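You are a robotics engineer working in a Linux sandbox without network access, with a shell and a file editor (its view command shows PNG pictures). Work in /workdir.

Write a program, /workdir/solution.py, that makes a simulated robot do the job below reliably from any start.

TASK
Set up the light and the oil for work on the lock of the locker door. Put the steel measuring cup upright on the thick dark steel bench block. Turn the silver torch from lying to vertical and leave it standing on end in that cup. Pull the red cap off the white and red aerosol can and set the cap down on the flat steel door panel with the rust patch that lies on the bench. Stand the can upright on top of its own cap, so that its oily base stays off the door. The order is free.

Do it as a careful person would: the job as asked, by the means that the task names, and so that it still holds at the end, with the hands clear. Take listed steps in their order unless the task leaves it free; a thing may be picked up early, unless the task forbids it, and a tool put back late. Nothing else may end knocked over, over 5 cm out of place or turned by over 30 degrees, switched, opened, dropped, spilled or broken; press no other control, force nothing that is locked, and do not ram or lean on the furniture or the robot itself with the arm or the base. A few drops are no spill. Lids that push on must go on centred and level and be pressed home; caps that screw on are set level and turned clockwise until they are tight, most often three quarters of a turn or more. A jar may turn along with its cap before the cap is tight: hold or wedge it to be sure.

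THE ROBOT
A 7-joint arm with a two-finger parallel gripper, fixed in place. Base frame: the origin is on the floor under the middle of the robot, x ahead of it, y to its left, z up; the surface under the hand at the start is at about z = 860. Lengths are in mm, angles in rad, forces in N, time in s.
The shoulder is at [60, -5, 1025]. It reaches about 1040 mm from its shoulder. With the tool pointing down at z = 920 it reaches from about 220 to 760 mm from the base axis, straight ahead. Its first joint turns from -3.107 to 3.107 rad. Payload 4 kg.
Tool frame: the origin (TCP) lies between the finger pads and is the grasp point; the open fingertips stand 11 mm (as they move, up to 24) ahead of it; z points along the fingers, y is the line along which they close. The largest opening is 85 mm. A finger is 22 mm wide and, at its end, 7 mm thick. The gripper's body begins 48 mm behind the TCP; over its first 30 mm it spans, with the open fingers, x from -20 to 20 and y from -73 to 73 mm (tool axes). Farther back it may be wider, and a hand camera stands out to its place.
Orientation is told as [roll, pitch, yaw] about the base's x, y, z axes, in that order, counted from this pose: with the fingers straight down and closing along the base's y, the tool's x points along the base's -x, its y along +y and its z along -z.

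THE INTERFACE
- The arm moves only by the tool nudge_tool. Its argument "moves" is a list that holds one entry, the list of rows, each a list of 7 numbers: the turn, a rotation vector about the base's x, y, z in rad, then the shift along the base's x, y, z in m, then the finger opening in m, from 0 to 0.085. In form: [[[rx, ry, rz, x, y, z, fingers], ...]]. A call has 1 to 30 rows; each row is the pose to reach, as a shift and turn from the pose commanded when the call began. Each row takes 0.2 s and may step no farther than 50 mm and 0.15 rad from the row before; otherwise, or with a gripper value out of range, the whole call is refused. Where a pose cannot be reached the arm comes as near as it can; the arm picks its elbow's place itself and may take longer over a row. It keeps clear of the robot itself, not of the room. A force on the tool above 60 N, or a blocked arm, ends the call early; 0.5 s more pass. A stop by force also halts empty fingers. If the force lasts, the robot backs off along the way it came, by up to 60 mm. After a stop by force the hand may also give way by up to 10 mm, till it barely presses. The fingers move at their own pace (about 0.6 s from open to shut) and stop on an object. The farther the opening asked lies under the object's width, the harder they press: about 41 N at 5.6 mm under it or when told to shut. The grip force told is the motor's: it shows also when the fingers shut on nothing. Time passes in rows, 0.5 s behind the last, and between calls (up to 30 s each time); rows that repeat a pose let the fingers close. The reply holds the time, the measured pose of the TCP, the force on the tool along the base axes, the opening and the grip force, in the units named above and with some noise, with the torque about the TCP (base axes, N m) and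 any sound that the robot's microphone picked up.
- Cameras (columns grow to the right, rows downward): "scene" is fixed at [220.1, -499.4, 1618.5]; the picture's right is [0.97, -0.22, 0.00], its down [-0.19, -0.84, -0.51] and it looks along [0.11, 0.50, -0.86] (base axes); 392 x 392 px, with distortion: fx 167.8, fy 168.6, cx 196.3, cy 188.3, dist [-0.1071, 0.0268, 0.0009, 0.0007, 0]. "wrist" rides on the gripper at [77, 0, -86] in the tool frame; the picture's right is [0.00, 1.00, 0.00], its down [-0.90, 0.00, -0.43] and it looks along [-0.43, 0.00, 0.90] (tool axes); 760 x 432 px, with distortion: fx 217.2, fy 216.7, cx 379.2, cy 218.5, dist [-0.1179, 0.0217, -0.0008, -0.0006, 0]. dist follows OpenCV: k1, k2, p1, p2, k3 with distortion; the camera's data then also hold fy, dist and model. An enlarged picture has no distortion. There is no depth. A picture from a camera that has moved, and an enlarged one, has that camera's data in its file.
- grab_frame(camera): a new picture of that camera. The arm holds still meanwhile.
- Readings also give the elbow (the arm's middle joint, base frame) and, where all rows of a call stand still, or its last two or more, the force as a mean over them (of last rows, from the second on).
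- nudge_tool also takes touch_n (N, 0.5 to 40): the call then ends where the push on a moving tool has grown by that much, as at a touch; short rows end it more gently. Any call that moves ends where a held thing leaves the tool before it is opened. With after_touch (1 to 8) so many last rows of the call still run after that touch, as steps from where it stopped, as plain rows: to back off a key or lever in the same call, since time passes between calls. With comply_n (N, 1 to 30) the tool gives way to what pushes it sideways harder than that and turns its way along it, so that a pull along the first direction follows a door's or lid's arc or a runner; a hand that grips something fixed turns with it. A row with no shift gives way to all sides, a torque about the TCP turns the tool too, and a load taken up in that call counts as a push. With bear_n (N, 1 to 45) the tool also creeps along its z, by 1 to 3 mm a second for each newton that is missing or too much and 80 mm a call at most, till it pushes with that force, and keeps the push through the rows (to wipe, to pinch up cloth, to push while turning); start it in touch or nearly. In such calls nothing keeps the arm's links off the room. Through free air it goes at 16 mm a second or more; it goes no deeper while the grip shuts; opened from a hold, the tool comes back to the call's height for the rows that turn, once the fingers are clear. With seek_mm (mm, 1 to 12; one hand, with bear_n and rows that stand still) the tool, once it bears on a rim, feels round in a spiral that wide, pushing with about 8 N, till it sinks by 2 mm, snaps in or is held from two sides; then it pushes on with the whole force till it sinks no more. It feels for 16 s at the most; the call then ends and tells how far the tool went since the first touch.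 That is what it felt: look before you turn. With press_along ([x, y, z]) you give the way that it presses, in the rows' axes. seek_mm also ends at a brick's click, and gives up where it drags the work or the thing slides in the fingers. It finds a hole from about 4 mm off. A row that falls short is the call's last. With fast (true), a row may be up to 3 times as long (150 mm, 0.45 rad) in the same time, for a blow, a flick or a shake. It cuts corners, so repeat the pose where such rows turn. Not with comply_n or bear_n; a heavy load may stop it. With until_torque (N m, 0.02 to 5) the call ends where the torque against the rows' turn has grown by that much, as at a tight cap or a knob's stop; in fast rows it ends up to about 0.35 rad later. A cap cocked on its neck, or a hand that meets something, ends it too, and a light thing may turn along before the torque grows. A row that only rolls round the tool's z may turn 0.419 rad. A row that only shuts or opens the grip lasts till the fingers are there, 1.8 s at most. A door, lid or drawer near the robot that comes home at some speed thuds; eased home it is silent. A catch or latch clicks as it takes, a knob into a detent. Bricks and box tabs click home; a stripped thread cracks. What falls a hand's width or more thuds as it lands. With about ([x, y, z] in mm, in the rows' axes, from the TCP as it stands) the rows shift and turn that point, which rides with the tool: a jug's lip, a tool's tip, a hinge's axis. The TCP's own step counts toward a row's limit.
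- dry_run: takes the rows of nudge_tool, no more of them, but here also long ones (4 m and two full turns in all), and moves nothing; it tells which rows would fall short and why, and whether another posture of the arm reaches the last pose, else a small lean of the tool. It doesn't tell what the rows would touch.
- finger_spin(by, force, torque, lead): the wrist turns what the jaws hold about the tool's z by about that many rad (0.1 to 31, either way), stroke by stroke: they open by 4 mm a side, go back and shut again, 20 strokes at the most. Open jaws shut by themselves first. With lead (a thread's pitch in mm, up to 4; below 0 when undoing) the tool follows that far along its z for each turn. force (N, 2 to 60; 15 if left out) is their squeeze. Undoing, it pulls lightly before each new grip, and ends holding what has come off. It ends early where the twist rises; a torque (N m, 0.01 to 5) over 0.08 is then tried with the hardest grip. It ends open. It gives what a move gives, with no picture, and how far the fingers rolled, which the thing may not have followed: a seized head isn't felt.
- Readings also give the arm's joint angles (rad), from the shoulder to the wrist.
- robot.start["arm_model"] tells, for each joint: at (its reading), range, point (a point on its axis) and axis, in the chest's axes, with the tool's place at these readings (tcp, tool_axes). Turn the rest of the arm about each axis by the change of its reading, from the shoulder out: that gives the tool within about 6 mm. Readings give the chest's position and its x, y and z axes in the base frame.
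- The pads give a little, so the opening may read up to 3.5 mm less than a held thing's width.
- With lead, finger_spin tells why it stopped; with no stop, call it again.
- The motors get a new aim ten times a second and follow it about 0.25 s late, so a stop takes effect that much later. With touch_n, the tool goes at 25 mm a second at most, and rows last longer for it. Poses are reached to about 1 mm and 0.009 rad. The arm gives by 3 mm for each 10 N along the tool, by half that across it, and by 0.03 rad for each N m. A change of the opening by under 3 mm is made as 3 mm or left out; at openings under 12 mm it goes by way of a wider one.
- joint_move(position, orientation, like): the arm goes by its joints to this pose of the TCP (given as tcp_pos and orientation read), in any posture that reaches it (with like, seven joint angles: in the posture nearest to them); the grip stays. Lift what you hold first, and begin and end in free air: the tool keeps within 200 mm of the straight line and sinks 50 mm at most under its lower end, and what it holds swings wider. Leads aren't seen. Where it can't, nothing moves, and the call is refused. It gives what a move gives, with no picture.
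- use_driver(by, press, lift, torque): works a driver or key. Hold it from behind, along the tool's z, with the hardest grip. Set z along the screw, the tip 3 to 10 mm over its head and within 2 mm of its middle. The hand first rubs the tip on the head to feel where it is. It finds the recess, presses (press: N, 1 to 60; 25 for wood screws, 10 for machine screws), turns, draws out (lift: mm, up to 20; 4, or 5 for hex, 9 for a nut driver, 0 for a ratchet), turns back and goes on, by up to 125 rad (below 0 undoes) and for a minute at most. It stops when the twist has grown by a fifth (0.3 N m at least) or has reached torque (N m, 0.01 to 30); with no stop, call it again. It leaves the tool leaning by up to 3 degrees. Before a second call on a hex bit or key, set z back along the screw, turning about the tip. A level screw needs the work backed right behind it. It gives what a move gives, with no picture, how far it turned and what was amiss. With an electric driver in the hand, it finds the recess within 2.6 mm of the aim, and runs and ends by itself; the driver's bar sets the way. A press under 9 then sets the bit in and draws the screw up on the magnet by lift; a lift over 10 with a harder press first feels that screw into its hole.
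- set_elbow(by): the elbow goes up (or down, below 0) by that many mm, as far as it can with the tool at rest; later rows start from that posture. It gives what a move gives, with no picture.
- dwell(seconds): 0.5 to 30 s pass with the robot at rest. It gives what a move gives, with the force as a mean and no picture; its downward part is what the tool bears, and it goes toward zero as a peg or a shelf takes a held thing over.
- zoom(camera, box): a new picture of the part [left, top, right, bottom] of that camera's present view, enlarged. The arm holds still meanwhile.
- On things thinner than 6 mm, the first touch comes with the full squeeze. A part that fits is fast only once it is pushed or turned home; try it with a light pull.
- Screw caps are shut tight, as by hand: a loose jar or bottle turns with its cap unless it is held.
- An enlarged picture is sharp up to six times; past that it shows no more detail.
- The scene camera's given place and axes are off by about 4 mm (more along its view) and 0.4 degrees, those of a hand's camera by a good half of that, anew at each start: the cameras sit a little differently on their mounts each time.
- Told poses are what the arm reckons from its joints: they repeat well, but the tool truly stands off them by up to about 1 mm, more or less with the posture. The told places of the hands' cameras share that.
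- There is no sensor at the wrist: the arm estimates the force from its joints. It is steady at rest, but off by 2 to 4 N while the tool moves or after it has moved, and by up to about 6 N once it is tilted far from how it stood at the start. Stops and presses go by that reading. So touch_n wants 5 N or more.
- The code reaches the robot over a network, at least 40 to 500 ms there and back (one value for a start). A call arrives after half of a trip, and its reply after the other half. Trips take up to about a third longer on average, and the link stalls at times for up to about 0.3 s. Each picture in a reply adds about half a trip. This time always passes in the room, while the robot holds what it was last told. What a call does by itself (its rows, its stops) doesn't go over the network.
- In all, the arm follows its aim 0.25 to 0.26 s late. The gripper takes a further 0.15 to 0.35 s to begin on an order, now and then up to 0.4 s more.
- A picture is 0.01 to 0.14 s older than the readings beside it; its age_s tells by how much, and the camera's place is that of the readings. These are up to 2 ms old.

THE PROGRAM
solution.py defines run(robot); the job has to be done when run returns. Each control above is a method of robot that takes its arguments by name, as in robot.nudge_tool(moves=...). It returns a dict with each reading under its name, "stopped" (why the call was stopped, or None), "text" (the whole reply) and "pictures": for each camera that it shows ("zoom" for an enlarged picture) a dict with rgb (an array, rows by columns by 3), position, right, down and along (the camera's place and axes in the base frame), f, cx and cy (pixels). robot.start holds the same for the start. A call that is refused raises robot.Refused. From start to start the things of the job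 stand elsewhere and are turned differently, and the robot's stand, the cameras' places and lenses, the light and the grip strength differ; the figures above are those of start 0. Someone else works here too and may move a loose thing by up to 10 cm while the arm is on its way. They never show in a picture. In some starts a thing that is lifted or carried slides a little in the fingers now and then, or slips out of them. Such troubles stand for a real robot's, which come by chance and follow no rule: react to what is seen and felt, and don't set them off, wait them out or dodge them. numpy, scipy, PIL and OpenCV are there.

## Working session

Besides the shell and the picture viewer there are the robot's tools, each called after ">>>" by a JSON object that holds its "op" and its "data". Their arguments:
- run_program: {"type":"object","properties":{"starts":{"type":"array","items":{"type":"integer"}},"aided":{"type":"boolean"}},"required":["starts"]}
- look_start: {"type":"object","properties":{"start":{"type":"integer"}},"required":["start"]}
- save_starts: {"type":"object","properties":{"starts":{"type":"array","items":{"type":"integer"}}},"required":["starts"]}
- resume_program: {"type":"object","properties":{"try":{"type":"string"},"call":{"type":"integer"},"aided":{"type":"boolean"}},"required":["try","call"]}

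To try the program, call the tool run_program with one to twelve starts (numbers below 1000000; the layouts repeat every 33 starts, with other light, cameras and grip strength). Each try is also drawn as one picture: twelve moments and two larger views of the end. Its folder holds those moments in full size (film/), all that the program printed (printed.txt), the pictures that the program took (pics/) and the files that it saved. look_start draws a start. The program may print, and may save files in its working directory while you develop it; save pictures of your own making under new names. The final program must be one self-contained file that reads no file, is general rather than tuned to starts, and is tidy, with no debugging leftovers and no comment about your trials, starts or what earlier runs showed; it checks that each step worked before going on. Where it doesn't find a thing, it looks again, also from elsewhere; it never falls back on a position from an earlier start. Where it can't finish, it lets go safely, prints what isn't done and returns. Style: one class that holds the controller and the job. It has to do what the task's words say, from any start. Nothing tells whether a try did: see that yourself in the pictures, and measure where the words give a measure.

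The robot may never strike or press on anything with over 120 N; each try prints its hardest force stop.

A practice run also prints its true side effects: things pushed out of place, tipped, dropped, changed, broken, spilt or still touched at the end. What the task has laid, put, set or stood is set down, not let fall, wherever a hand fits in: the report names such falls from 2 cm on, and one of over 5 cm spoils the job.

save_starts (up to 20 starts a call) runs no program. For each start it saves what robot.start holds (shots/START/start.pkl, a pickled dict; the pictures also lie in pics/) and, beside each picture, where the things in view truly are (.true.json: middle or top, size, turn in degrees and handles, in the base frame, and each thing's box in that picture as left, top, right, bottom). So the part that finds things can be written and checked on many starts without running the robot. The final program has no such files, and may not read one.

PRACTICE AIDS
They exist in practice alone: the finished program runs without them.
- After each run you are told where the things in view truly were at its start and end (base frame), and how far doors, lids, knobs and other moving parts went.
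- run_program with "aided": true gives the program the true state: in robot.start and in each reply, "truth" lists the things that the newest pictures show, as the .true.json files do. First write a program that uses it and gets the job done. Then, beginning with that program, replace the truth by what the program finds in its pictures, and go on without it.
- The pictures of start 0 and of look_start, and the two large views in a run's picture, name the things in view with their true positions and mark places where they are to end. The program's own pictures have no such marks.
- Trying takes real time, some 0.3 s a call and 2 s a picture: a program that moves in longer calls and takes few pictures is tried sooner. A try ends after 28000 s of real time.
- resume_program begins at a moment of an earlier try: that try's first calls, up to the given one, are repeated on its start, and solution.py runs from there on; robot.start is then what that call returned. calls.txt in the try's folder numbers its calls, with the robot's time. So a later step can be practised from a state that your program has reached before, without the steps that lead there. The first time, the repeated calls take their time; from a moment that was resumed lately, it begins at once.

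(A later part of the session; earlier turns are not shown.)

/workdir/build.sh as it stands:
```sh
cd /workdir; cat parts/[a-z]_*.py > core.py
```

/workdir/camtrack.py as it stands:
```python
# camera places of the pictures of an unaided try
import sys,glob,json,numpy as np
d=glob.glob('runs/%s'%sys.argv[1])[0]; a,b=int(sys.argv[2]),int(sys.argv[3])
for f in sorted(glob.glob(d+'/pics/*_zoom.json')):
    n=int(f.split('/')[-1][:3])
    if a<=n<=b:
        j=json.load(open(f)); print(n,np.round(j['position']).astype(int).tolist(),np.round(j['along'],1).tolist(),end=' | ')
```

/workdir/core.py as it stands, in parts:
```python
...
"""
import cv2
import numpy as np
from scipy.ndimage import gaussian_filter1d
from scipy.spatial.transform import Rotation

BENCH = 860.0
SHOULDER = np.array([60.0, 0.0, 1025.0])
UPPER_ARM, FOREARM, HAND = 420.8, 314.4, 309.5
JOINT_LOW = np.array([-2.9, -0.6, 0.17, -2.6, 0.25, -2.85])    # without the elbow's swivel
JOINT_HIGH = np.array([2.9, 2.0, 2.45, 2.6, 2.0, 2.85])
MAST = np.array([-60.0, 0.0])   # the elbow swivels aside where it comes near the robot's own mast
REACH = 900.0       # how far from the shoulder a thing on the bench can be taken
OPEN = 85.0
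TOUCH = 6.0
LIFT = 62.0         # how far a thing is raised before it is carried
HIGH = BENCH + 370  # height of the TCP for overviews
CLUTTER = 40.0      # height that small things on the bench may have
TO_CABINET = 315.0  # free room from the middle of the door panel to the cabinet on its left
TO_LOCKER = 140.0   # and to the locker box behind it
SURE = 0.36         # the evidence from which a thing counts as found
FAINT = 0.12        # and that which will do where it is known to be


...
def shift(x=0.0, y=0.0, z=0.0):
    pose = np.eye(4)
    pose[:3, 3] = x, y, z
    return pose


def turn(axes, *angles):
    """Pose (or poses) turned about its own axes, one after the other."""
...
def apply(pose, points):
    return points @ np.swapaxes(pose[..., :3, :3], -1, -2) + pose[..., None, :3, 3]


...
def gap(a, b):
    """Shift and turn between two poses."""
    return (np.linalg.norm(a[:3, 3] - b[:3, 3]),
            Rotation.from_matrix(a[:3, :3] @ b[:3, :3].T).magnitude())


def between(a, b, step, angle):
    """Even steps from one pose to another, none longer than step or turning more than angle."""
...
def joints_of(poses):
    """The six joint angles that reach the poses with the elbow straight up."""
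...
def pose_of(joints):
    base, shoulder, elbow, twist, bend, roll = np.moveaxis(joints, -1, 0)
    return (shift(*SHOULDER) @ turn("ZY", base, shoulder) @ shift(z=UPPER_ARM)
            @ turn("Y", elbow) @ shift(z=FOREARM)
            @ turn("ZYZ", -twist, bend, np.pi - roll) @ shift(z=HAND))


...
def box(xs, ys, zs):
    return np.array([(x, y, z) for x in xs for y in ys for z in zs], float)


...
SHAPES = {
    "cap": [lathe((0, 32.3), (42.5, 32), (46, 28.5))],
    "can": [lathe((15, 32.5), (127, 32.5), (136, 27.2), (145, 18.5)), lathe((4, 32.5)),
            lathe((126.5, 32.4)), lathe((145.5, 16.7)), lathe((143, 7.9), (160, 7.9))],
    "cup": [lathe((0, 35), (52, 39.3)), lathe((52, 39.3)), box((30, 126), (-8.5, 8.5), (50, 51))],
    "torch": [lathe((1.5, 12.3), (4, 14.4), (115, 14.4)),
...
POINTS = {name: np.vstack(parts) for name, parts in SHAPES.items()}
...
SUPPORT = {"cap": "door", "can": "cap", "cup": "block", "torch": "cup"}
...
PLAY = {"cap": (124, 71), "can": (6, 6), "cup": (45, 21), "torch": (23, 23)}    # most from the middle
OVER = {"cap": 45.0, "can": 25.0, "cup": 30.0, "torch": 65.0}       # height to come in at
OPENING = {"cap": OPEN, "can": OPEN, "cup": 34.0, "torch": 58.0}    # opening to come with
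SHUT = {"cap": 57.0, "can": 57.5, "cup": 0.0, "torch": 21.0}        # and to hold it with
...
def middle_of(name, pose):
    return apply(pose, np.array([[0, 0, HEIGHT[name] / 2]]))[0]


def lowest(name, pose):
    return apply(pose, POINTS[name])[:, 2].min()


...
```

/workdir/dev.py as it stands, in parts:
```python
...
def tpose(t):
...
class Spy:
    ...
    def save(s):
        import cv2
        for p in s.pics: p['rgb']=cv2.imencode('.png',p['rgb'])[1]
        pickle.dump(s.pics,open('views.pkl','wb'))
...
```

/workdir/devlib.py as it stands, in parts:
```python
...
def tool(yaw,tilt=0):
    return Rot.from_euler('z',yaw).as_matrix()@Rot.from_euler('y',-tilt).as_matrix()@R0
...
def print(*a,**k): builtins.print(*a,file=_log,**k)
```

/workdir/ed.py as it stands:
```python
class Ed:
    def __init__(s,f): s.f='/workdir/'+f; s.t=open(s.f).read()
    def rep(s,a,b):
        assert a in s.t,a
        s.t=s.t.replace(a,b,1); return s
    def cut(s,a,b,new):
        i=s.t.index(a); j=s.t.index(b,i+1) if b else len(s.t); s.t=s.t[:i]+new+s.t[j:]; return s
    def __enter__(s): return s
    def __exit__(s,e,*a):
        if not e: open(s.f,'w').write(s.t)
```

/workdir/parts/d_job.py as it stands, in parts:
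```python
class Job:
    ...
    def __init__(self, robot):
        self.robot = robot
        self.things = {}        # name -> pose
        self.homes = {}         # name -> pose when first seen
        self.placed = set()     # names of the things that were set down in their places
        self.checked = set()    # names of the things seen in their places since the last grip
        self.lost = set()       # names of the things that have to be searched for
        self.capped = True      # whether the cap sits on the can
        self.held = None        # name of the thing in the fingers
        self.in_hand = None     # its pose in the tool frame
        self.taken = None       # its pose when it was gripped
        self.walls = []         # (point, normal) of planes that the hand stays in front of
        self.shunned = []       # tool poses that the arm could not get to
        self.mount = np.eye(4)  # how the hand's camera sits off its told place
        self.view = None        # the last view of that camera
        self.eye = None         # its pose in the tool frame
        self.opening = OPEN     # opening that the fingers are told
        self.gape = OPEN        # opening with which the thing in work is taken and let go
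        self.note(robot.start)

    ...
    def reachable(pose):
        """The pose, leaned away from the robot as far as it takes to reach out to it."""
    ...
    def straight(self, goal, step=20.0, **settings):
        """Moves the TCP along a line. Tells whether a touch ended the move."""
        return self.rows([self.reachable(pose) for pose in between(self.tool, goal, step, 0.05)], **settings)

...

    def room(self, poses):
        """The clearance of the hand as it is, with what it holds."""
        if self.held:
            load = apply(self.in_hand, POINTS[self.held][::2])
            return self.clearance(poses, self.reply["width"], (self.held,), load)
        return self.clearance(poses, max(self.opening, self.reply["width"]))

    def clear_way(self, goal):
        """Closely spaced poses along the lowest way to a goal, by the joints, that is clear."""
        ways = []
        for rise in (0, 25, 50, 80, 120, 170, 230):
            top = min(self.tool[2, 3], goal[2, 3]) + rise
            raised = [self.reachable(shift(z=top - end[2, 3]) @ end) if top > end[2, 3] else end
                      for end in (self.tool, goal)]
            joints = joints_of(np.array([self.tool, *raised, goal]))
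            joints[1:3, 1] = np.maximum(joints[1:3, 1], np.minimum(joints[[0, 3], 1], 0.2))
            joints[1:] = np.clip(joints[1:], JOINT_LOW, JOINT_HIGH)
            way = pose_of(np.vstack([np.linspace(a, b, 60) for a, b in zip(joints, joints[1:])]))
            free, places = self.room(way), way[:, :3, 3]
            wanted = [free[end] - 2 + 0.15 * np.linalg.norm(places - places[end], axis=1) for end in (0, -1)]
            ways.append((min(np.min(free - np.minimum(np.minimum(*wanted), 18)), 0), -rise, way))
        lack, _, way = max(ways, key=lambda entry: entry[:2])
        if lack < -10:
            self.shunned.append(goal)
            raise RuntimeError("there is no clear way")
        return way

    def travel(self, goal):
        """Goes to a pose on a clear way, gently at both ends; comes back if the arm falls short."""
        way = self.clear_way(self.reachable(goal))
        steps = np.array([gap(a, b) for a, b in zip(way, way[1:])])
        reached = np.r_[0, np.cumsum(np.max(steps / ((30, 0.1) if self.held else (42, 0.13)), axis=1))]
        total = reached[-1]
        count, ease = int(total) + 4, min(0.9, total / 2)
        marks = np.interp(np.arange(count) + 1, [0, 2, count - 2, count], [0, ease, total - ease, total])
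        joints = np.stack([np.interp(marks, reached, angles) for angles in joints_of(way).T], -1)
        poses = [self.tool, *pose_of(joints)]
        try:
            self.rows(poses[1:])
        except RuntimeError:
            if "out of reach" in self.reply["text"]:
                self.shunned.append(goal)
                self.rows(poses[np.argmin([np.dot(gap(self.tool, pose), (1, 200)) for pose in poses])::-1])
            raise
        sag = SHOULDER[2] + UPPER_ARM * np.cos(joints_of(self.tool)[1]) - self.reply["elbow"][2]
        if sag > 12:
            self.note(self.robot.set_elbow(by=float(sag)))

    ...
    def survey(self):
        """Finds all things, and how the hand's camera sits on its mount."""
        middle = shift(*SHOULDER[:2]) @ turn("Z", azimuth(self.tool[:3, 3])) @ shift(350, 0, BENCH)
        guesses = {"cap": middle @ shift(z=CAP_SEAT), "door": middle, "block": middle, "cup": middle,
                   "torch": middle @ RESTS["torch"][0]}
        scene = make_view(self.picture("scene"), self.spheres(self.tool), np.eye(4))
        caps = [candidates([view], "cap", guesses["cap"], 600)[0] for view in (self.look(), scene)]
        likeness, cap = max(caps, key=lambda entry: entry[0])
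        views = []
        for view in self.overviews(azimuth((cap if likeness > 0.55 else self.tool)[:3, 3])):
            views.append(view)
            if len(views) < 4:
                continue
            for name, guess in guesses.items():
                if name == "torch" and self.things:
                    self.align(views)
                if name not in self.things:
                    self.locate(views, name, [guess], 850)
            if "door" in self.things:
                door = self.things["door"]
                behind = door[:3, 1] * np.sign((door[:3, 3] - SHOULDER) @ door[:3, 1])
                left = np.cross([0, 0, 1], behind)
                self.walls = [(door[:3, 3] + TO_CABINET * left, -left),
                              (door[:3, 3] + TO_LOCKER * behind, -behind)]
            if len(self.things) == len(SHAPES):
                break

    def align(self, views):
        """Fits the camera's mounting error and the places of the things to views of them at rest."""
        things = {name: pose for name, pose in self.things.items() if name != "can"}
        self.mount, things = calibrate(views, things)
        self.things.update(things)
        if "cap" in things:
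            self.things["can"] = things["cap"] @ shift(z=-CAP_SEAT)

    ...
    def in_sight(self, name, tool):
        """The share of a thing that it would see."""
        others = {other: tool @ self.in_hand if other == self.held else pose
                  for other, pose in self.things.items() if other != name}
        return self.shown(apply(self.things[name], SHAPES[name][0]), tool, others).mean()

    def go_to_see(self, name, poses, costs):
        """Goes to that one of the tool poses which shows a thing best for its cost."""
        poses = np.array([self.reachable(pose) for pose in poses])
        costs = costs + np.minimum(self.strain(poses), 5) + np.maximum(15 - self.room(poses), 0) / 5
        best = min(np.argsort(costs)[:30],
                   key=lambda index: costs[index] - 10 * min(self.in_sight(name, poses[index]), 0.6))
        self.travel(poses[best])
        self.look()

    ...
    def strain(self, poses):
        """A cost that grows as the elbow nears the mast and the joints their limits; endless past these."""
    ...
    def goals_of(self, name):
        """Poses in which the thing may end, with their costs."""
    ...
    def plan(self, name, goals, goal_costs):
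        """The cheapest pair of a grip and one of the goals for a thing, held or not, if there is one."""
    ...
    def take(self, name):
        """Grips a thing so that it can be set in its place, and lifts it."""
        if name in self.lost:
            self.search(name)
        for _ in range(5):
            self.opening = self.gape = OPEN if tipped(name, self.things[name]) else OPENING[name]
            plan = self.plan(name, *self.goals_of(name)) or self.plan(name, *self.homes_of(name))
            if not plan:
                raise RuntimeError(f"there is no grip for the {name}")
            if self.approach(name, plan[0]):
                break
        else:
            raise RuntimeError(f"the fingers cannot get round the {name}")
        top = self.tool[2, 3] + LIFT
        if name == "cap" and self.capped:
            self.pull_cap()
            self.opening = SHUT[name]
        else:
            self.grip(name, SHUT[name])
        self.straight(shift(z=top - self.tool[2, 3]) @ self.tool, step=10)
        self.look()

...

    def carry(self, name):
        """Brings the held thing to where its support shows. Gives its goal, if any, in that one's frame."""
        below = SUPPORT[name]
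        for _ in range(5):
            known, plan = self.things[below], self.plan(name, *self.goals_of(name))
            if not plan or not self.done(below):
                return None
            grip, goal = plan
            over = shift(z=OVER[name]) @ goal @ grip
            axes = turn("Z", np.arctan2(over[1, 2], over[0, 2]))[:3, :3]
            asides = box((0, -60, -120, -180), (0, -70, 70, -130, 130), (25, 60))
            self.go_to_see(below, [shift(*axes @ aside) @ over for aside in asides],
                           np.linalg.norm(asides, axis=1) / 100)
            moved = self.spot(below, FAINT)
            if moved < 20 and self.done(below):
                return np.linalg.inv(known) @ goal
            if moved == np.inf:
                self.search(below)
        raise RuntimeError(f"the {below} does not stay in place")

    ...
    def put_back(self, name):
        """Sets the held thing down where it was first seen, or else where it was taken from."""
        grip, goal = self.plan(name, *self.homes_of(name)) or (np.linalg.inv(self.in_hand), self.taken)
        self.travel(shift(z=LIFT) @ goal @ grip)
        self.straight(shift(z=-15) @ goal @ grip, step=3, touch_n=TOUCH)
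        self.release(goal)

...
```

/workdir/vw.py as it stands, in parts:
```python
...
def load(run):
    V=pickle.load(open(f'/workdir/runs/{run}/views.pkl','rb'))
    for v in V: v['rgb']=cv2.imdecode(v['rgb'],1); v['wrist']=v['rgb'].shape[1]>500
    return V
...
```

```bash
cd /workdir && python3 camtrack.py 043_start2014 70 135; python3 - <<'E'
import glob,json
from PIL import Image,ImageDraw
d='runs/043_start2014/'
F=sorted(glob.glob(d+'pics/*_zoom.png'))
hi=[f for f in F if json.load(open(f[:-3]+'json'))['position'][2]>1300 and int(f.split('/')[-1][:3])>60]
i=F.index(hi[0]); pick=[F[i-1],F[i],F[i+2],F[i+3],F[i+4],F[i+5]]
M=Image.new('RGB',(1500,800))
for k,f in enumerate(pick):
    im=Image.open(f).convert('RGB'); w,h=im.size
    im=im.crop((int(w*.145),0,int(w*.855),h)).resize((500,400),Image.LANCZOS); ImageDraw.Draw(im).text((4,4),f.split('/')[-1][:3],fill=(255,255,0)); M.paste(im,(k%3*500,k//3*400))
M.save('/tmp/f14.png')
E
```

```text
71 [383, 525, 1038] [1.0, 0.1, -0.2] | 75 [384, 525, 1026] [1.0, 0.1, -0.2] | 79 [306, 518, 1087] [1.0, 0.1, -0.2] | 83 [675, 44, 1090] [-0.2, 0.4, -0.9] | 85 [674, 44, 1046] [-0.2, 0.4, -0.9] | 89 [674, 43, 990] [-0.2, 0.4, -0.9] | 94 [674, 45, 1049] [-0.2, 0.4, -0.9] | 100 [556, 147, 1337] [-0.1, -0.1, -1.0] | 103 [493, 289, 1336] [-0.1, -0.0, -1.0] | 105 [676, 50, 1336] [-0.1, -0.1, -1.0] | 108 [566, 246, 1090] [-0.1, 0.4, -0.9] | 110 [565, 247, 1045] [-0.1, 0.4, -0.9] | 116 [562, 249, 1090] [-0.1, 0.4, -0.9] | 118 [565, 246, 1045] [-0.1, 0.4, -0.9] | 124 [563, 247, 1090] [-0.1, 0.4, -0.9] | 126 [564, 247, 1044] [-0.1, 0.4, -0.9] | 131 [563, 249, 1089] [-0.1, 0.4, -0.9] | 134 [565, 246, 1045] [-0.1, 0.4, -0.9] | 
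```

View /tmp/f14.png

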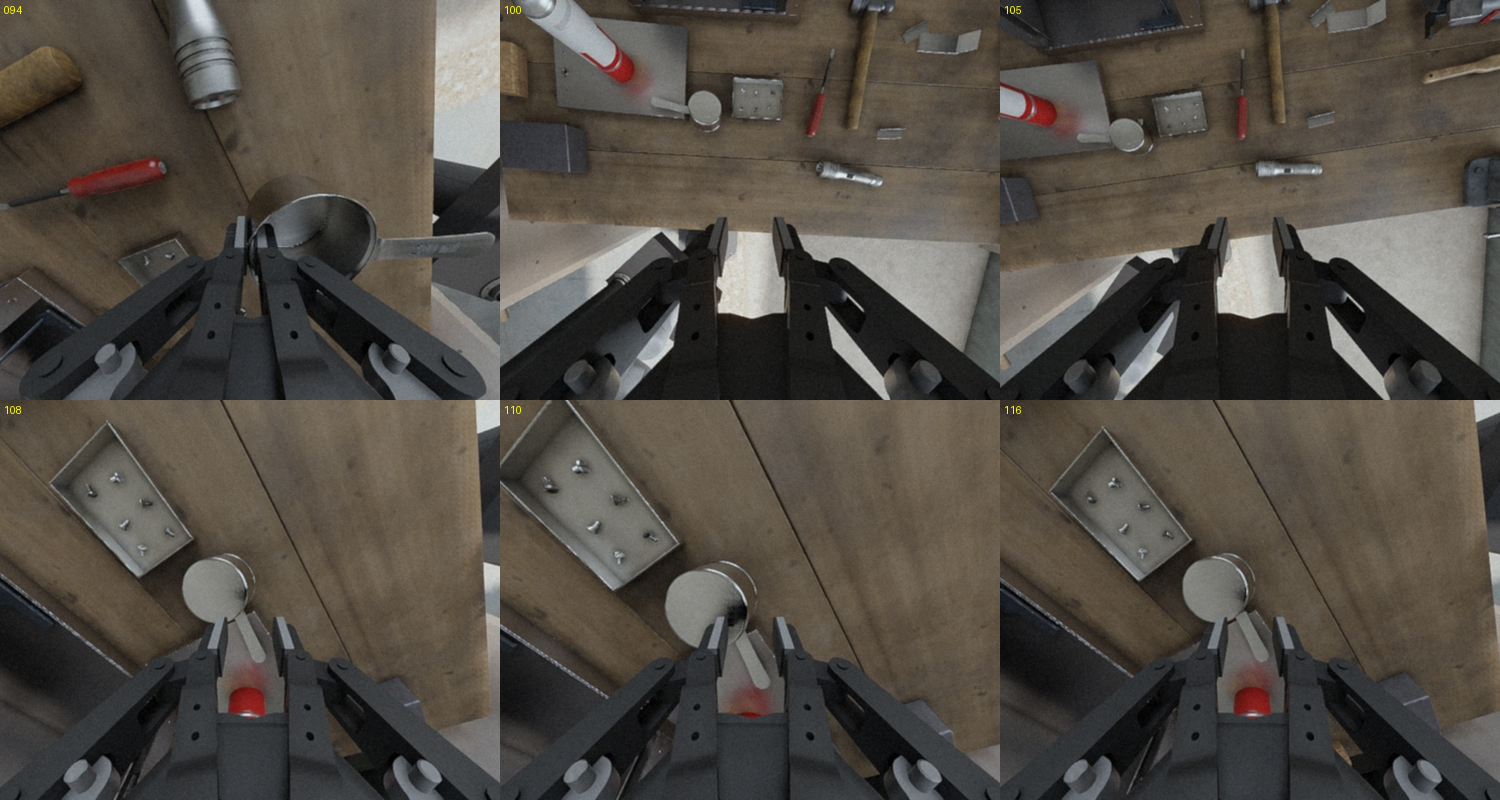

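```bash
cd /workdir && cat rp.py | head -40; ls shots/0 shots/0/pics 2>/dev/null; ls /tmp/sv_* | head -2; cat runs/0{26,27,28,29,30,31,32,33,34,36,42,43}_*/printed.txt 2>/dev/null | grep "has left" | sort | uniq -c
```

```text
# replays the survey of an unaided try from its saved pictures
import sys,glob,json,numpy as np
from PIL import Image
from core import *
def pic(f):
    j=json.load(open(f[:-4]+'.json')); j['rgb']=np.array(Image.open(f).convert('RGB')); return j
def views_of(run,width=85):
    d='runs/%s/pics/'%run; w0=pic(d+'000_wrist.png'); out={}
    E=shift(77,0,-86); E[:3,:3]=Rotation.from_matrix(np.c_[[0,1,0],[-.9,0,-.43],[-.43,0,.9]]).as_matrix()
    for f in sorted(glob.glob(d+'*zoom.png')):
        p=pic(f)
        if p['rgb'].shape[0]==p['rgb'].shape[1]: continue
        C=shift(*p['position']); C[:3,:3]=np.c_[p['right'],p['down'],p['along']]
        T=C@np.linalg.inv(E); m,r=hand_spheres(width)
        v=make_view(p,(apply(T,m),r),np.eye(4)); v['rgb']=p['rgb']; v['tool']=T; out[int(f.split('/')[-1][:3])]=v
    return out
class Fake:
    start={'tcp_pos':[400,0,1200],'orientation':[0,0,0],'width':85}
def surveyed(V):
    K=sorted(V); job=Job(Fake()); T=V[K[0]]['tool']; job.tool=T
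    middle = shift(*SHOULDER[:2]) @ turn("Z", azimuth(T[:3, 3])) @ shift(350, 0, BENCH)
    guesses = {"cap": middle @ shift(z=CAP_SEAT), "door": middle, "block": middle, "cup": middle,"torch": middle @ RESTS["torch"][0]}
    views=[V[k] for k in K[1:5]]
    for name,g in guesses.items():
        if name=='torch': job.align(views)
        job.locate(views,name,[g],850)
    door = job.things["door"]; behind = door[:3, 1] * np.sign((door[:3, 3] - SHOULDER) @ door[:3, 1]); left = np.cross([0, 0, 1], behind)
    job.walls = [(door[:3, 3] + TO_CABINET * left, -left),(door[:3, 3] + TO_LOCKER * behind, -behind)]
    for v in V.values(): v['pose']=v['told']@job.mount
    job.homes=dict(job.things)
    return job,views
if __name__=='__main__':
    V=views_of(sys.argv[1]); print(sorted(V)); job,views=surveyed(V)
    for n,p in job.things.items(): print(n,middle_of(n,p).round(),p[:3,2].round(2),round(evidence(views,n,job.things),2))
shots/0:
pics
start.pkl

shots/0/pics:
000_scene.json
000_scene.png
000_scene.true.json
000_wrist.json
000_wrist.png
000_wrist.true.json
/tmp/sv_034_start1003.pkl
/tmp/sv_034_start1004.pkl
     10 move: the can has left the fingers
      2 move: the cap has left the fingers
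     11 move: the cup has left the fingers
     15 move: the torch has left the fingers
```

```bash
cd /workdir && cat > lanes.py <<'E'
# offline: how high and how near the bench's edge the planned carries go
import os; os.environ['OMP_NUM_THREADS']=os.environ['OPENBLAS_NUM_THREADS']='1'
import sys,json,glob,pickle,importlib,numpy as np
from multiprocessing import Pool
C=importlib.import_module(sys.argv[1]); globals().update({k:v for k,v in vars(C).items() if not k.startswith('__')})
os.chdir('/tmp'); from dev import tpose,NAMES; os.chdir('/workdir')
class Fake: start={'tcp_pos':[400,0,1200],'orientation':[0,0,0],'width':85,'text':'','elbow':[0,0,9999]}
WIDTH={'cap':63,'can':64,'cup':5,'torch':29}
class Dry(Job):
    def rows(s,poses,**k):
        for p in poses:
            s.tool=p
            if s.held: s.things[s.held]=p@s.in_hand; s.track.append(s.things[s.held]); s.tools.append(p)
        return False
    def look(s): pass
    def spot(s,*a): return 0
    def go_to_see(s,n,p,c):
        super().go_to_see(n,p,c); s.sight=s.in_sight(n,s.tool)
def job_for(k):
    T={}
    for f in glob.glob('shots/%d/pics/*.true.json'%k):
        j=json.load(open(f)); j=j if isinstance(j,list) else j.get('things',j)
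        for t in j:
            if t['name'] in NAMES: T[NAMES[t['name']]]=tpose(t)
    if 'can' in T: T['cap']=T['can']@shift(z=130)
    if len(T)<6: return None
    job=Dry(Fake()); _,_,job.view,job.eye=pickle.load(open('/tmp/sv_034_start1003.pkl','rb')); job.things=T; job.homes=dict(T)
    door=T['door']; b=door[:3,1]*np.sign((door[:3,3]-SHOULDER)@door[:3,1]); l=np.cross([0,0,1],b); job.b=b
    job.walls=[(door[:3,3]+TO_CABINET*l,-l),(door[:3,3]+TO_LOCKER*b,-b)]
    if hasattr(job,'lay_out'): job.lay_out(door)
    job.reply=dict(Fake.start); return job
def one(k):
    job=job_for(k)
    if not job: return None
    T=job.things; out={}
    for n in SUPPORT:
        job.opening=job.gape=OPENING[n]; grip,goal=job.plan(n,*job.goals_of(n))
        job.tool=T[n]@grip; job.held=n; job.in_hand=np.linalg.inv(grip); job.reply['width']=WIDTH[n]; job.capped=False; job.track=[]; job.tools=[]
        job.straight(shift(z=LIFT[n] if isinstance(LIFT,dict) else LIFT)@job.tool)
        g=T[SUPPORT[n]]@job.carry(n); job.travel(shift(z=OVER[n])@g@grip)
        m=np.array([middle_of(n,p) for p in job.track]); h=np.array([lowest(n,p) for p in job.track])-BENCH
        d=np.r_[0,np.linalg.norm(np.diff(m,axis=0),axis=1)]; e=(m-T['door'][:3,3])@job.b+385; up=np.array([abs(p[2,2])>.3 for p in job.track])
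        out[n]=(d.sum(),len(d),d@h/d.sum(),d@(h>70),e.min(),min(e.min()-min(e[0],e[-1]),0),d@(e<110),d@(e>230),d@up*(n=='torch'),job.sight*100,np.minimum(job.strain(np.array(job.tools)),9).max()*10)
        job.held=None; T[n]=g; job.placed.add(n)
    return k,out
if __name__=='__main__':
    R=[r for r in Pool(2).map(one,range(33)) if r]; print(len(R),'layouts; path rows meanh high edge dip nearedge clutter upright sight strain*10')
    for n in SUPPORT:
        A=np.array([r[1][n] for r in R]); print(n,'mean',A.mean(0).round().astype(int).tolist(),'min',A.min(0).round().astype(int).tolist(),'max',A.max(0).round().astype(int).tolist())
    for k,o in R:
        if str(k) in sys.argv[2:]: print(k,{n:np.round(o[n]).astype(int).tolist() for n in ('cup','torch')})
E
time python3 lanes.py core_042 1 5
```

```text
33 layouts; path rows meanh high edge dip nearedge clutter upright sight strain*10
cap mean [392, 23, 145, 381, 136, 0, 31, 251, 0, 78, 7] min [272, 18, 136, 266, 36, 0, 0, 161, 0, 62, 0] max [518, 27, 161, 491, 237, 0, 127, 383, 0, 100, 14]
can mean [372, 22, 83, 254, 136, 0, 34, 231, 0, 88, 4] min [228, 18, 76, 169, 36, 0, 0, 152, 0, 88, 3] max [498, 29, 93, 452, 237, 0, 152, 351, 0, 88, 7]
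cup mean [567, 34, 91, 468, 75, -5, 142, 35, 0, 71, 3] min [305, 21, 80, 226, -13, -86, 0, 0, 0, 62, 1] max [962, 56, 191, 916, 169, 0, 488, 604, 0, 75, 8]
torch mean [922, 44, 102, 735, 79, -13, 178, 126, 577, 85, 12] min [548, 35, 81, 246, -41, -101, 0, 0, 288, 54, 3] max [1532, 63, 215, 1485, 183, 0, 555, 864, 1115, 100, 90]
1 {'cup': [877, 56, 162, 830, 169, 0, 0, 355, 0, 75, 3], 'torch': [979, 42, 103, 786, 183, 0, 0, 499, 710, 93, 4]}
5 {'cup': [771, 47, 158, 724, 163, 0, 0, 207, 0, 75, 2], 'torch': [1131, 59, 93, 899, 60, -101, 191, 0, 493, 57, 14]}
real	0m47.863s
user	1m20.726s
sys	0m3.540s
```

```bash
cd /workdir && cmp core.py core_042.py && cmp solution.py core_042.py && echo same && python3 - <<'E'
from ed import Ed
with Ed('parts/a_head.py') as e:
    e.rep('''LIFT = 62.0         # how far a thing is raised before it is carried
''','')
    e.rep('''TO_LOCKER = 140.0   # and to the locker box behind it
''','''TO_LOCKER = 140.0   # and to the locker box behind it
TO_LANE = 215.0     # and from there to the lane: the clear strip between the tools and the bench's edge
NEAR = 250.0        # how far before its support a thing leaves the lane
''')
with Ed('parts/b_shapes.py') as e:
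    e.rep('''OVER = {"cap": 45.0, "can": 25.0, "cup": 30.0, "torch": 65.0}       # height to come in at
''','''LIFT = {"cap": 62.0, "can": 62.0, "cup": 42.0, "torch": 42.0}       # height to raise it by
OVER = {"cap": 45.0, "can": 25.0, "cup": 30.0, "torch": 65.0}       # height to come in at
''')
with Ed('parts/d_job.py') as e:
    e.rep('''        self.shunned = [] ''','''        self.lane = None        # a pose on the lane, with x along it and y away from the bench's edge
        self.shunned = [] ''')
    e.rep('''    def room(self, poses):''','''    def room(self, poses, floor=BENCH + CLUTTER):''')
    e.rep('''(self.held,), load)''','''(self.held,), load, floor)''')
    e.cut('''    def travel(self, goal):''','''        steps = np.array([gap(a, b)''','''    def travel(self, goal):
        self.drive(self.clear_way(self.reachable(goal)))

    def drive(self, way):
        """Goes along a way, gently at both ends, with the elbow up; comes back if the arm falls short."""
''')
    e.rep('''                self.shunned.append(goal)
                self.rows(poses[''','''                self.shunned.append(way[-1])
                self.rows(poses[''')
    e.cut('''                door = self.things["door"]
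''','''            if len(self.things) == len(SHAPES):
                break''','''                self.lay_out(self.things["door"])
''')
    e.rep('''    def align(self, views):''','''    def lay_out(self, door):
        """Notes where the furniture and the lane are, from the pose of the door panel."""
        behind = door[:3, 1] * np.sign((door[:3, 3] - SHOULDER) @ door[:3, 1])
        left = np.cross([0, 0, 1], behind)
        self.walls = [(door[:3, 3] + TO_CABINET * left, -left), (door[:3, 3] + TO_LOCKER * behind, -behind)]
        self.lane = shift(*door[:3, 3] - TO_LANE * behind) @ turn("Z", np.arctan2(-left[1], -left[0]))

    def align(self, views):''')
    e.rep('self.tool[2, 3] + LIFT\n','self.tool[2, 3] + LIFT[name]\n')
    e.rep('shift(z=LIFT) @ goal','shift(z=LIFT[name]) @ goal')
    e.rep('''    def carry(self, name):''','''    def haul(self, goal):
        """Carries the held thing along the lane, low and as it lay, until it is near a tool pose."""
        here, there = ((np.linalg.inv(self.lane) @ pose)[:3, 3] for pose in (self.tool, goal))
        if abs(here[0] - there[0]) < NEAR + 50:
            return
        shares = np.linspace(0, 1, 60)
        ends = [(there[0] + np.copysign(NEAR + more, here[0] - there[0]), y, here[2])
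                for more in (0, 60, 120) for y in (0, -30, -60)]
        ways = np.tile(turn("Z", np.outer(np.arange(-4, 4.1, 0.4), shares)) @ self.tool, (len(ends), 1, 1, 1, 1))
        lines = here + shares[:, None] * (np.array(ends) - here)[:, None]
        ways[..., :3, 3] = apply(self.lane, lines)[:, None]
        ways = ways.reshape(-1, len(shares), 4, 4)
        joints = joints_of(ways)
        costs = (self.strain(ways[:, 10:]).max(1) + np.abs(joints[:, -1] - joints_of(goal)).sum(-1)
                 + 0.7 * np.abs(np.diff(joints, axis=1)).sum((1, 2))
                 + np.linalg.norm(ways[:, -1, :3, 3] - apply(self.lane, np.array(ends[:1])), axis=1) / 40)
        for index in np.argsort(costs)[:40]:
            free = self.room(ways[index], BENCH)
            if np.isfinite(costs[index]) and free.min() > min(free[0] - 1, 18):
                self.drive(ways[index])
                return

    def carry(self, name):''')
    e.rep('''            axes = turn("Z", np.arctan2(over[1, 2], over[0, 2]))[:3, :3]
            asides = box((0, -60, -120, -180), (0, -70, 70, -130, 130), (25, 60))
            self.go_to_see(below, [shift(*axes @ aside) @ over for aside in asides],
                           np.linalg.norm(asides, axis=1) / 100)
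''','''            self.haul(over)
            axes = turn("Z", np.arctan2(over[1, 2], over[0, 2]))[:3, :3]
            asides = box((0, -60, -120, -180), (0, -70, 70, -130, 130), (0, 25, 60))
            poses = np.array([shift(*axes @ aside) @ over for aside in asides])
            outward = np.maximum(-(np.linalg.inv(self.lane) @ poses)[:, 1, 3], 0)
            detour = np.linalg.norm(asides, axis=1) + np.linalg.norm((poses - self.tool)[:, :3, 3], axis=1)
            self.go_to_see(below, poses, (detour + outward + asides[:, 2]) / 100)
''')
E
sed -i 's/shift(z=LIFT)/shift(z=62)/g' tipsol.py tipway.py; sh build.sh; python3 lanes.py core 1 5
```

```text
same
33 layouts; path rows meanh high edge dip nearedge clutter upright sight strain*10
cap mean [389, 23, 138, 353, 136, 0, 30, 244, 0, 72, 6] min [285, 19, 120, 264, 36, 0, 0, 136, 0, 50, 0] max [484, 30, 154, 462, 237, 0, 101, 332, 0, 100, 14]
can mean [354, 23, 79, 265, 136, 0, 36, 201, 0, 83, 4] min [217, 18, 72, 170, 36, 0, 0, 119, 0, 76, 3] max [475, 32, 87, 428, 237, 0, 149, 281, 0, 100, 6]
cup mean [562, 39, 66, 244, 78, -2, 104, 2, 0, 73, 2] min [219, 17, 53, 110, 20, -35, 0, 0, 0, 62, 1] max [939, 61, 131, 649, 163, 0, 297, 78, 0, 100, 6]
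torch mean [1000, 59, 86, 449, 82, -10, 163, 6, 292, 76, 9] min [637, 49, 56, 175, -11, -91, 0, 0, 122, 31, 3] max [1265, 75, 143, 716, 140, 0, 575, 189, 447, 100, 19]
1 {'cup': [812, 61, 92, 439, 161, -8, 0, 0, 0, 62, 2], 'torch': [1046, 55, 87, 483, 134, -49, 0, 0, 270, 71, 7]}
5 {'cup': [720, 51, 102, 460, 163, 0, 0, 0, 0, 100, 3], 'torch': [1156, 75, 66, 393, 88, -74, 111, 0, 358, 45, 14]}
```

```bash
cd /workdir && python3 - <<'E'
from ed import Ed
with Ed('lanes.py') as e:
    e.rep("        job.held=None; T[n]=g;","        out[n+'t']=(m,h,job.tools[0],job.tools[-1])\n        job.held=None; T[n]=g;")
    e.rep("    return k,out","    out['T']=T; out['b']=job.b\n    return k,out")
    e.t+='''    import cv2
    M=np.full((7*150,5*300,3),255,np.uint8)
    for i,(k,o) in enumerate(R):
        D=o['T']['door'][:3,3]; b=o['b']; r=np.cross(b,[0,0,1]); O=np.array([i%5*300+90,i//5*150+30])
        P=lambda p:(O+np.stack([(p-D)@r,-(p-D)@b],-1)*0.26).astype(np.int32)
        cv2.line(M,tuple(O+(-88,100)),tuple(O+(200,100)),(0,0,0),1); cv2.putText(M,str(k),tuple(O+(-85,-10)),0,0.5,(0,0,0))
        for n in ('door','block','can'): cv2.polylines(M,[cv2.convexHull(P(apply(o['T'][n],POINTS[n])))],True,(120,120,120))
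        cv2.circle(M,tuple(P(SHOULDER)*(1,0)+(0,O[1]+112)),3,(0,0,0),-1)
        m,h,a,z=o[os.environ.get('N','torch')+'t']
        for p,q,hh in zip(P(m),P(m[1:]),h): cv2.line(M,tuple(p),tuple(q),(0,160,0) if hh<50 else (0,160,255) if hh<100 else (0,0,255) if hh<150 else (200,0,200),2)
        for t in (a,z): cv2.line(M,tuple(P(t[:3,3])),tuple(P(t[:3,3]-150*t[:3,2])),(255,0,0),1)
    cv2.imwrite('/tmp/lanes.png',M)
'''
E
python3 lanes.py core >/dev/null
```

```text
(no output)
```

View /tmp/lanes.png

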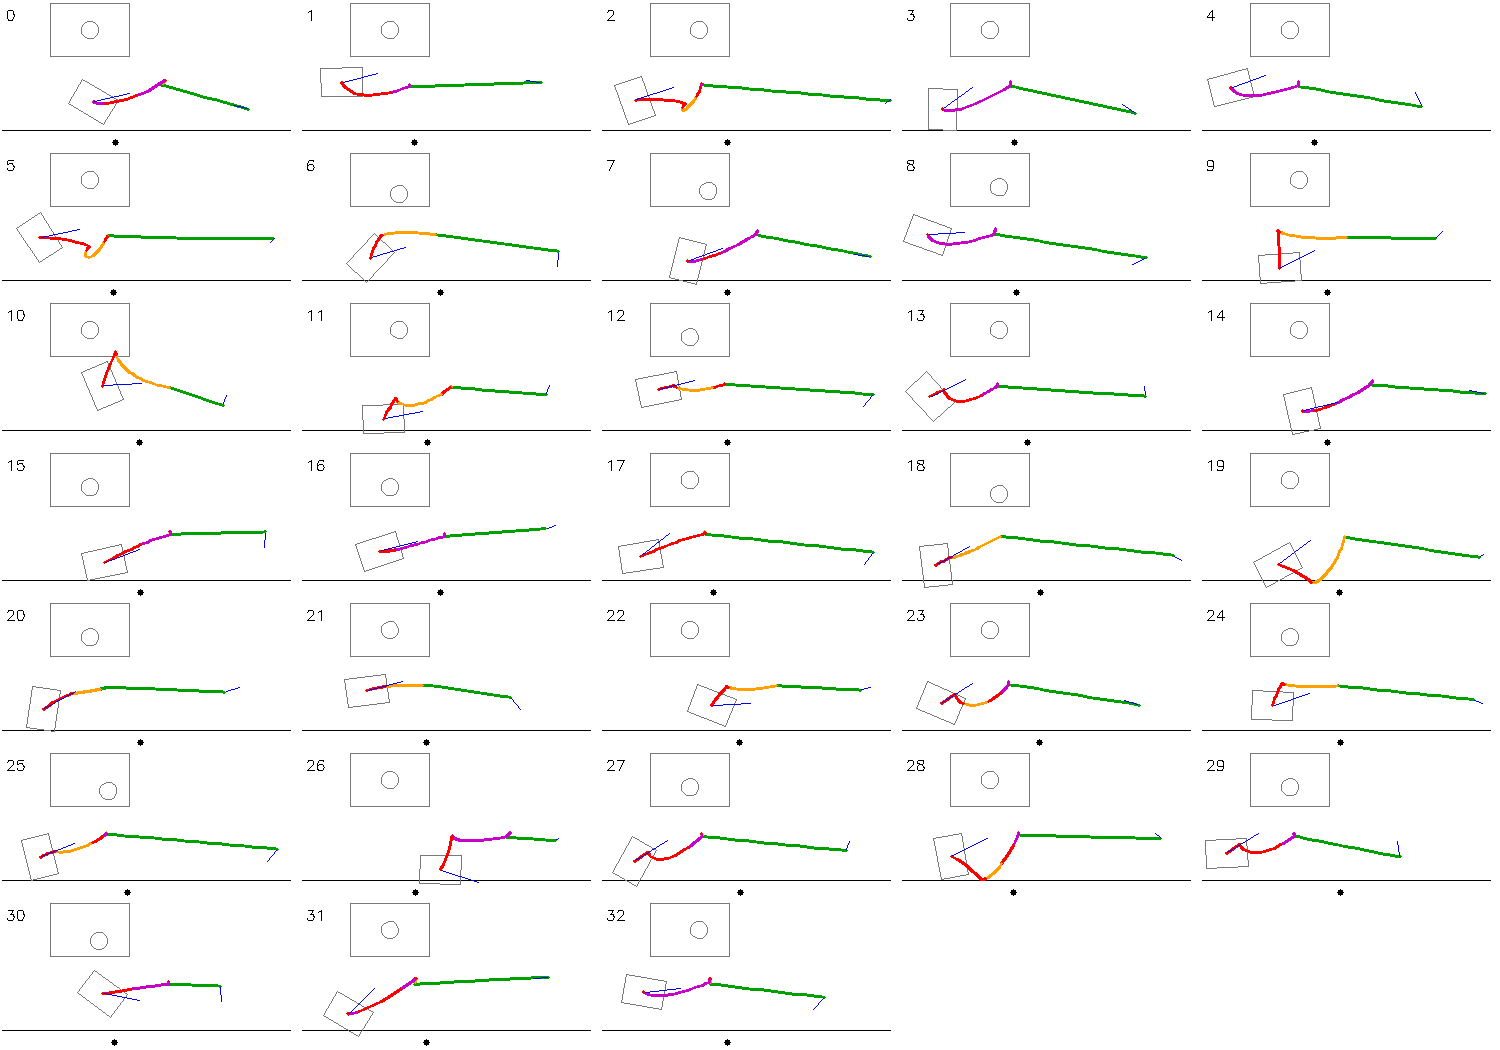

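```bash
cd /workdir && python3 - <<'E'
from ed import Ed
with Ed('parts/d_job.py') as e:
    e.cut('''    def clear_way(self, goal):''','''    def travel(self, goal):''','''    def ways_to(self, goal):
        """Ways of closely spaced poses to a goal, the lowest first: direct with a load, then by the joints."""
        climb = goal[2, 3] - self.tool[2, 3]
        for ease in sorted((1, 2, 4), reverse=bool(climb < 0)) if self.held else ():
            way = np.array([self.tool, *between(self.tool, goal, 4, 0.02)])
            way[:, 2, 3] = goal[2, 3] - climb * np.linspace(1, 0, len(way)) ** ease
            if np.isfinite(self.strain(way)).all():
                yield way
        for rise in (0, 25, 50, 80, 120, 170, 230):
            top = min(self.tool[2, 3], goal[2, 3]) + rise
            raised = [self.reachable(shift(z=top - end[2, 3]) @ end) if top > end[2, 3] else end
                      for end in (self.tool, goal)]
            joints = joints_of(np.array([self.tool, *raised, goal]))
            joints[1:3, 1] = np.maximum(joints[1:3, 1], np.minimum(joints[[0, 3], 1], 0.2))
            joints[1:] = np.clip(joints[1:], JOINT_LOW, JOINT_HIGH)
            yield pose_of(np.vstack([np.linspace(a, b, 60) for a, b in zip(joints, joints[1:])]))

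    def lack(self, way, floor=BENCH + CLUTTER):
        """How much room is missing along a way; near its ends less will do."""
        free, places = self.room(way, floor), way[:, :3, 3]
        wanted = [free[end] - 2 + 0.15 * np.linalg.norm(places - places[end], axis=1) for end in (0, -1)]
        return max(np.max(np.minimum(np.minimum(*wanted), 18) - free), 0)

''')
    e.rep('''    def travel(self, goal):
        self.drive(self.clear_way(self.reachable(goal)))
''','''    def travel(self, goal):
        """Goes to a pose on the lowest way that is clear."""
        way = min(self.ways_to(self.reachable(goal)), key=self.lack)
        if self.lack(way) > 10:
            self.shunned.append(goal)
            raise RuntimeError("there is no clear way")
        self.drive(way)
''')
    e.rep("(detour + outward + asides[:, 2]) / 100","(detour + asides[:, 2]) / 100 + (outward / 90) ** 2")
with Ed('lanes.py') as e:
    e.rep("        super().go_to_see(n,p,c);","""        if n=='cup' and os.environ.get('TAB') and s.k in (19,28,26,5):
            S=np.array([s.in_sight(n,s.reachable(q))*100*(1 if s.room(q)>10 else -1) for q in p]).reshape(4,5,-1)[:,[3,1,0,2,4]].round().astype(int)
            print(s.k,'up',p[0][2,0].round(1),*[S[...,i].tolist() for i in (0,2)],sep='\\n ')
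        super().go_to_see(n,p,c);""")
    e.rep("    T=job.things; out={}","    T=job.things; out={}; job.k=k")
E
sh build.sh; TAB=1 python3 lanes.py core 1 5
```

```text
5
 up
 1.0
 [[-23, 0, 0, 2, 28], [-49, 7, 3, 12, 60], [-68, 25, 9, 20, 80], [-86, 38, 5, 45, 90]]
 [[0, 0, 0, 0, 0], [-14, 0, 1, 0, 17], [-23, 18, 19, 3, 38], [30, 18, 15, 20, 47]]
19
 up
 1.0
 [[31, 6, 3, 7, 40], [66, 25, 14, 24, 73], [85, 33, 2, 40, 89], [-100, 51, 2, 58, 100]]
 [[4, 0, 0, 0, 8], [21, 7, 10, 0, 35], [44, 17, 12, 14, 56], [-75, 25, 5, 34, 83]]
26
 up
 1.0
 [[31, 6, 3, 7, 40], [66, 25, 14, 24, 73], [85, 33, 2, 40, 89], [100, 51, 2, 58, 100]]
 [[4, 0, 0, 0, 8], [21, 7, 10, 0, 35], [44, 17, 12, 14, 56], [75, 25, 5, 34, 83]]
28
 up
 1.0
 [[-31, 6, 3, 7, 40], [-66, 25, 14, 24, 73], [-85, 33, 2, 40, 89], [-100, 51, 2, 58, 100]]
 [[4, 0, 0, 0, 8], [21, 7, 10, 0, 35], [44, 17, 12, 14, 56], [75, 25, 5, 34, 83]]
33 layouts; path rows meanh high edge dip nearedge clutter upright sight strain*10
cap mean [390, 23, 135, 332, 136, 0, 31, 243, 0, 72, 6] min [288, 19, 114, 246, 36, 0, 0, 135, 0, 50, 0] max [485, 30, 154, 435, 237, 0, 125, 331, 0, 100, 14]
can mean [336, 22, 79, 268, 136, 0, 32, 187, 0, 83, 4] min [196, 17, 76, 149, 36, 0, 0, 119, 0, 76, 3] max [451, 32, 85, 377, 237, 0, 125, 256, 0, 100, 5]
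cup mean [535, 38, 60, 189, 78, -2, 116, 2, 0, 73, 2] min [265, 20, 52, 118, 20, -35, 0, 0, 0, 62, 1] max [733, 60, 130, 596, 163, 0, 327, 78, 0, 100, 6]
torch mean [903, 55, 72, 319, 88, -4, 90, 8, 297, 77, 8] min [548, 45, 54, 170, 41, -49, 0, 0, 173, 31, 3] max [1235, 72, 114, 592, 140, 0, 309, 228, 429, 100, 18]
1 {'cup': [622, 53, 53, 142, 161, -8, 0, 0, 0, 62, 2], 'torch': [1046, 55, 87, 483, 134, -49, 0, 0, 270, 71, 7]}
5 {'cup': [527, 43, 55, 130, 163, 0, 0, 0, 0, 100, 3], 'torch': [1022, 71, 62, 261, 131, -30, 0, 0, 337, 45, 14]}
```

```bash
cd /workdir && python3 - <<'E'
from ed import Ed
with Ed('parts/d_job.py') as e:
    e.rep("(0, -70, 70, -130, 130), (0, 25, 60))","(0, -70, 70, -130, 130), (-55, 0, 25, 60))")
    e.rep("np.argsort(costs)[:30],","np.argsort(costs)[:50],")
E
sh build.sh; python3 lanes.py core 1 5
```

```text
33 layouts; path rows meanh high edge dip nearedge clutter upright sight strain*10
cap mean [390, 23, 135, 332, 136, 0, 31, 243, 0, 72, 6] min [288, 19, 114, 246, 36, 0, 0, 135, 0, 50, 0] max [485, 30, 154, 435, 237, 0, 125, 331, 0, 100, 14]
can mean [336, 22, 79, 268, 136, 0, 32, 187, 0, 83, 4] min [196, 17, 76, 149, 36, 0, 0, 119, 0, 76, 3] max [451, 32, 85, 377, 237, 0, 125, 256, 0, 100, 5]
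cup mean [535, 38, 60, 189, 78, -2, 116, 2, 0, 73, 2] min [265, 20, 52, 118, 20, -35, 0, 0, 0, 62, 1] max [733, 60, 130, 596, 163, 0, 327, 78, 0, 100, 6]
torch mean [971, 60, 74, 330, 88, -4, 126, 6, 389, 92, 16] min [543, 47, 55, 142, 41, -37, 0, 0, 218, 65, 3] max [1596, 84, 157, 1042, 146, 0, 379, 183, 789, 100, 90]
1 {'cup': [622, 53, 53, 142, 161, -8, 0, 0, 0, 62, 2], 'torch': [855, 52, 57, 159, 146, -37, 0, 0, 286, 100, 4]}
5 {'cup': [527, 43, 55, 130, 163, 0, 0, 0, 0, 100, 3], 'torch': [997, 71, 58, 209, 131, -30, 0, 0, 310, 65, 14]}
```

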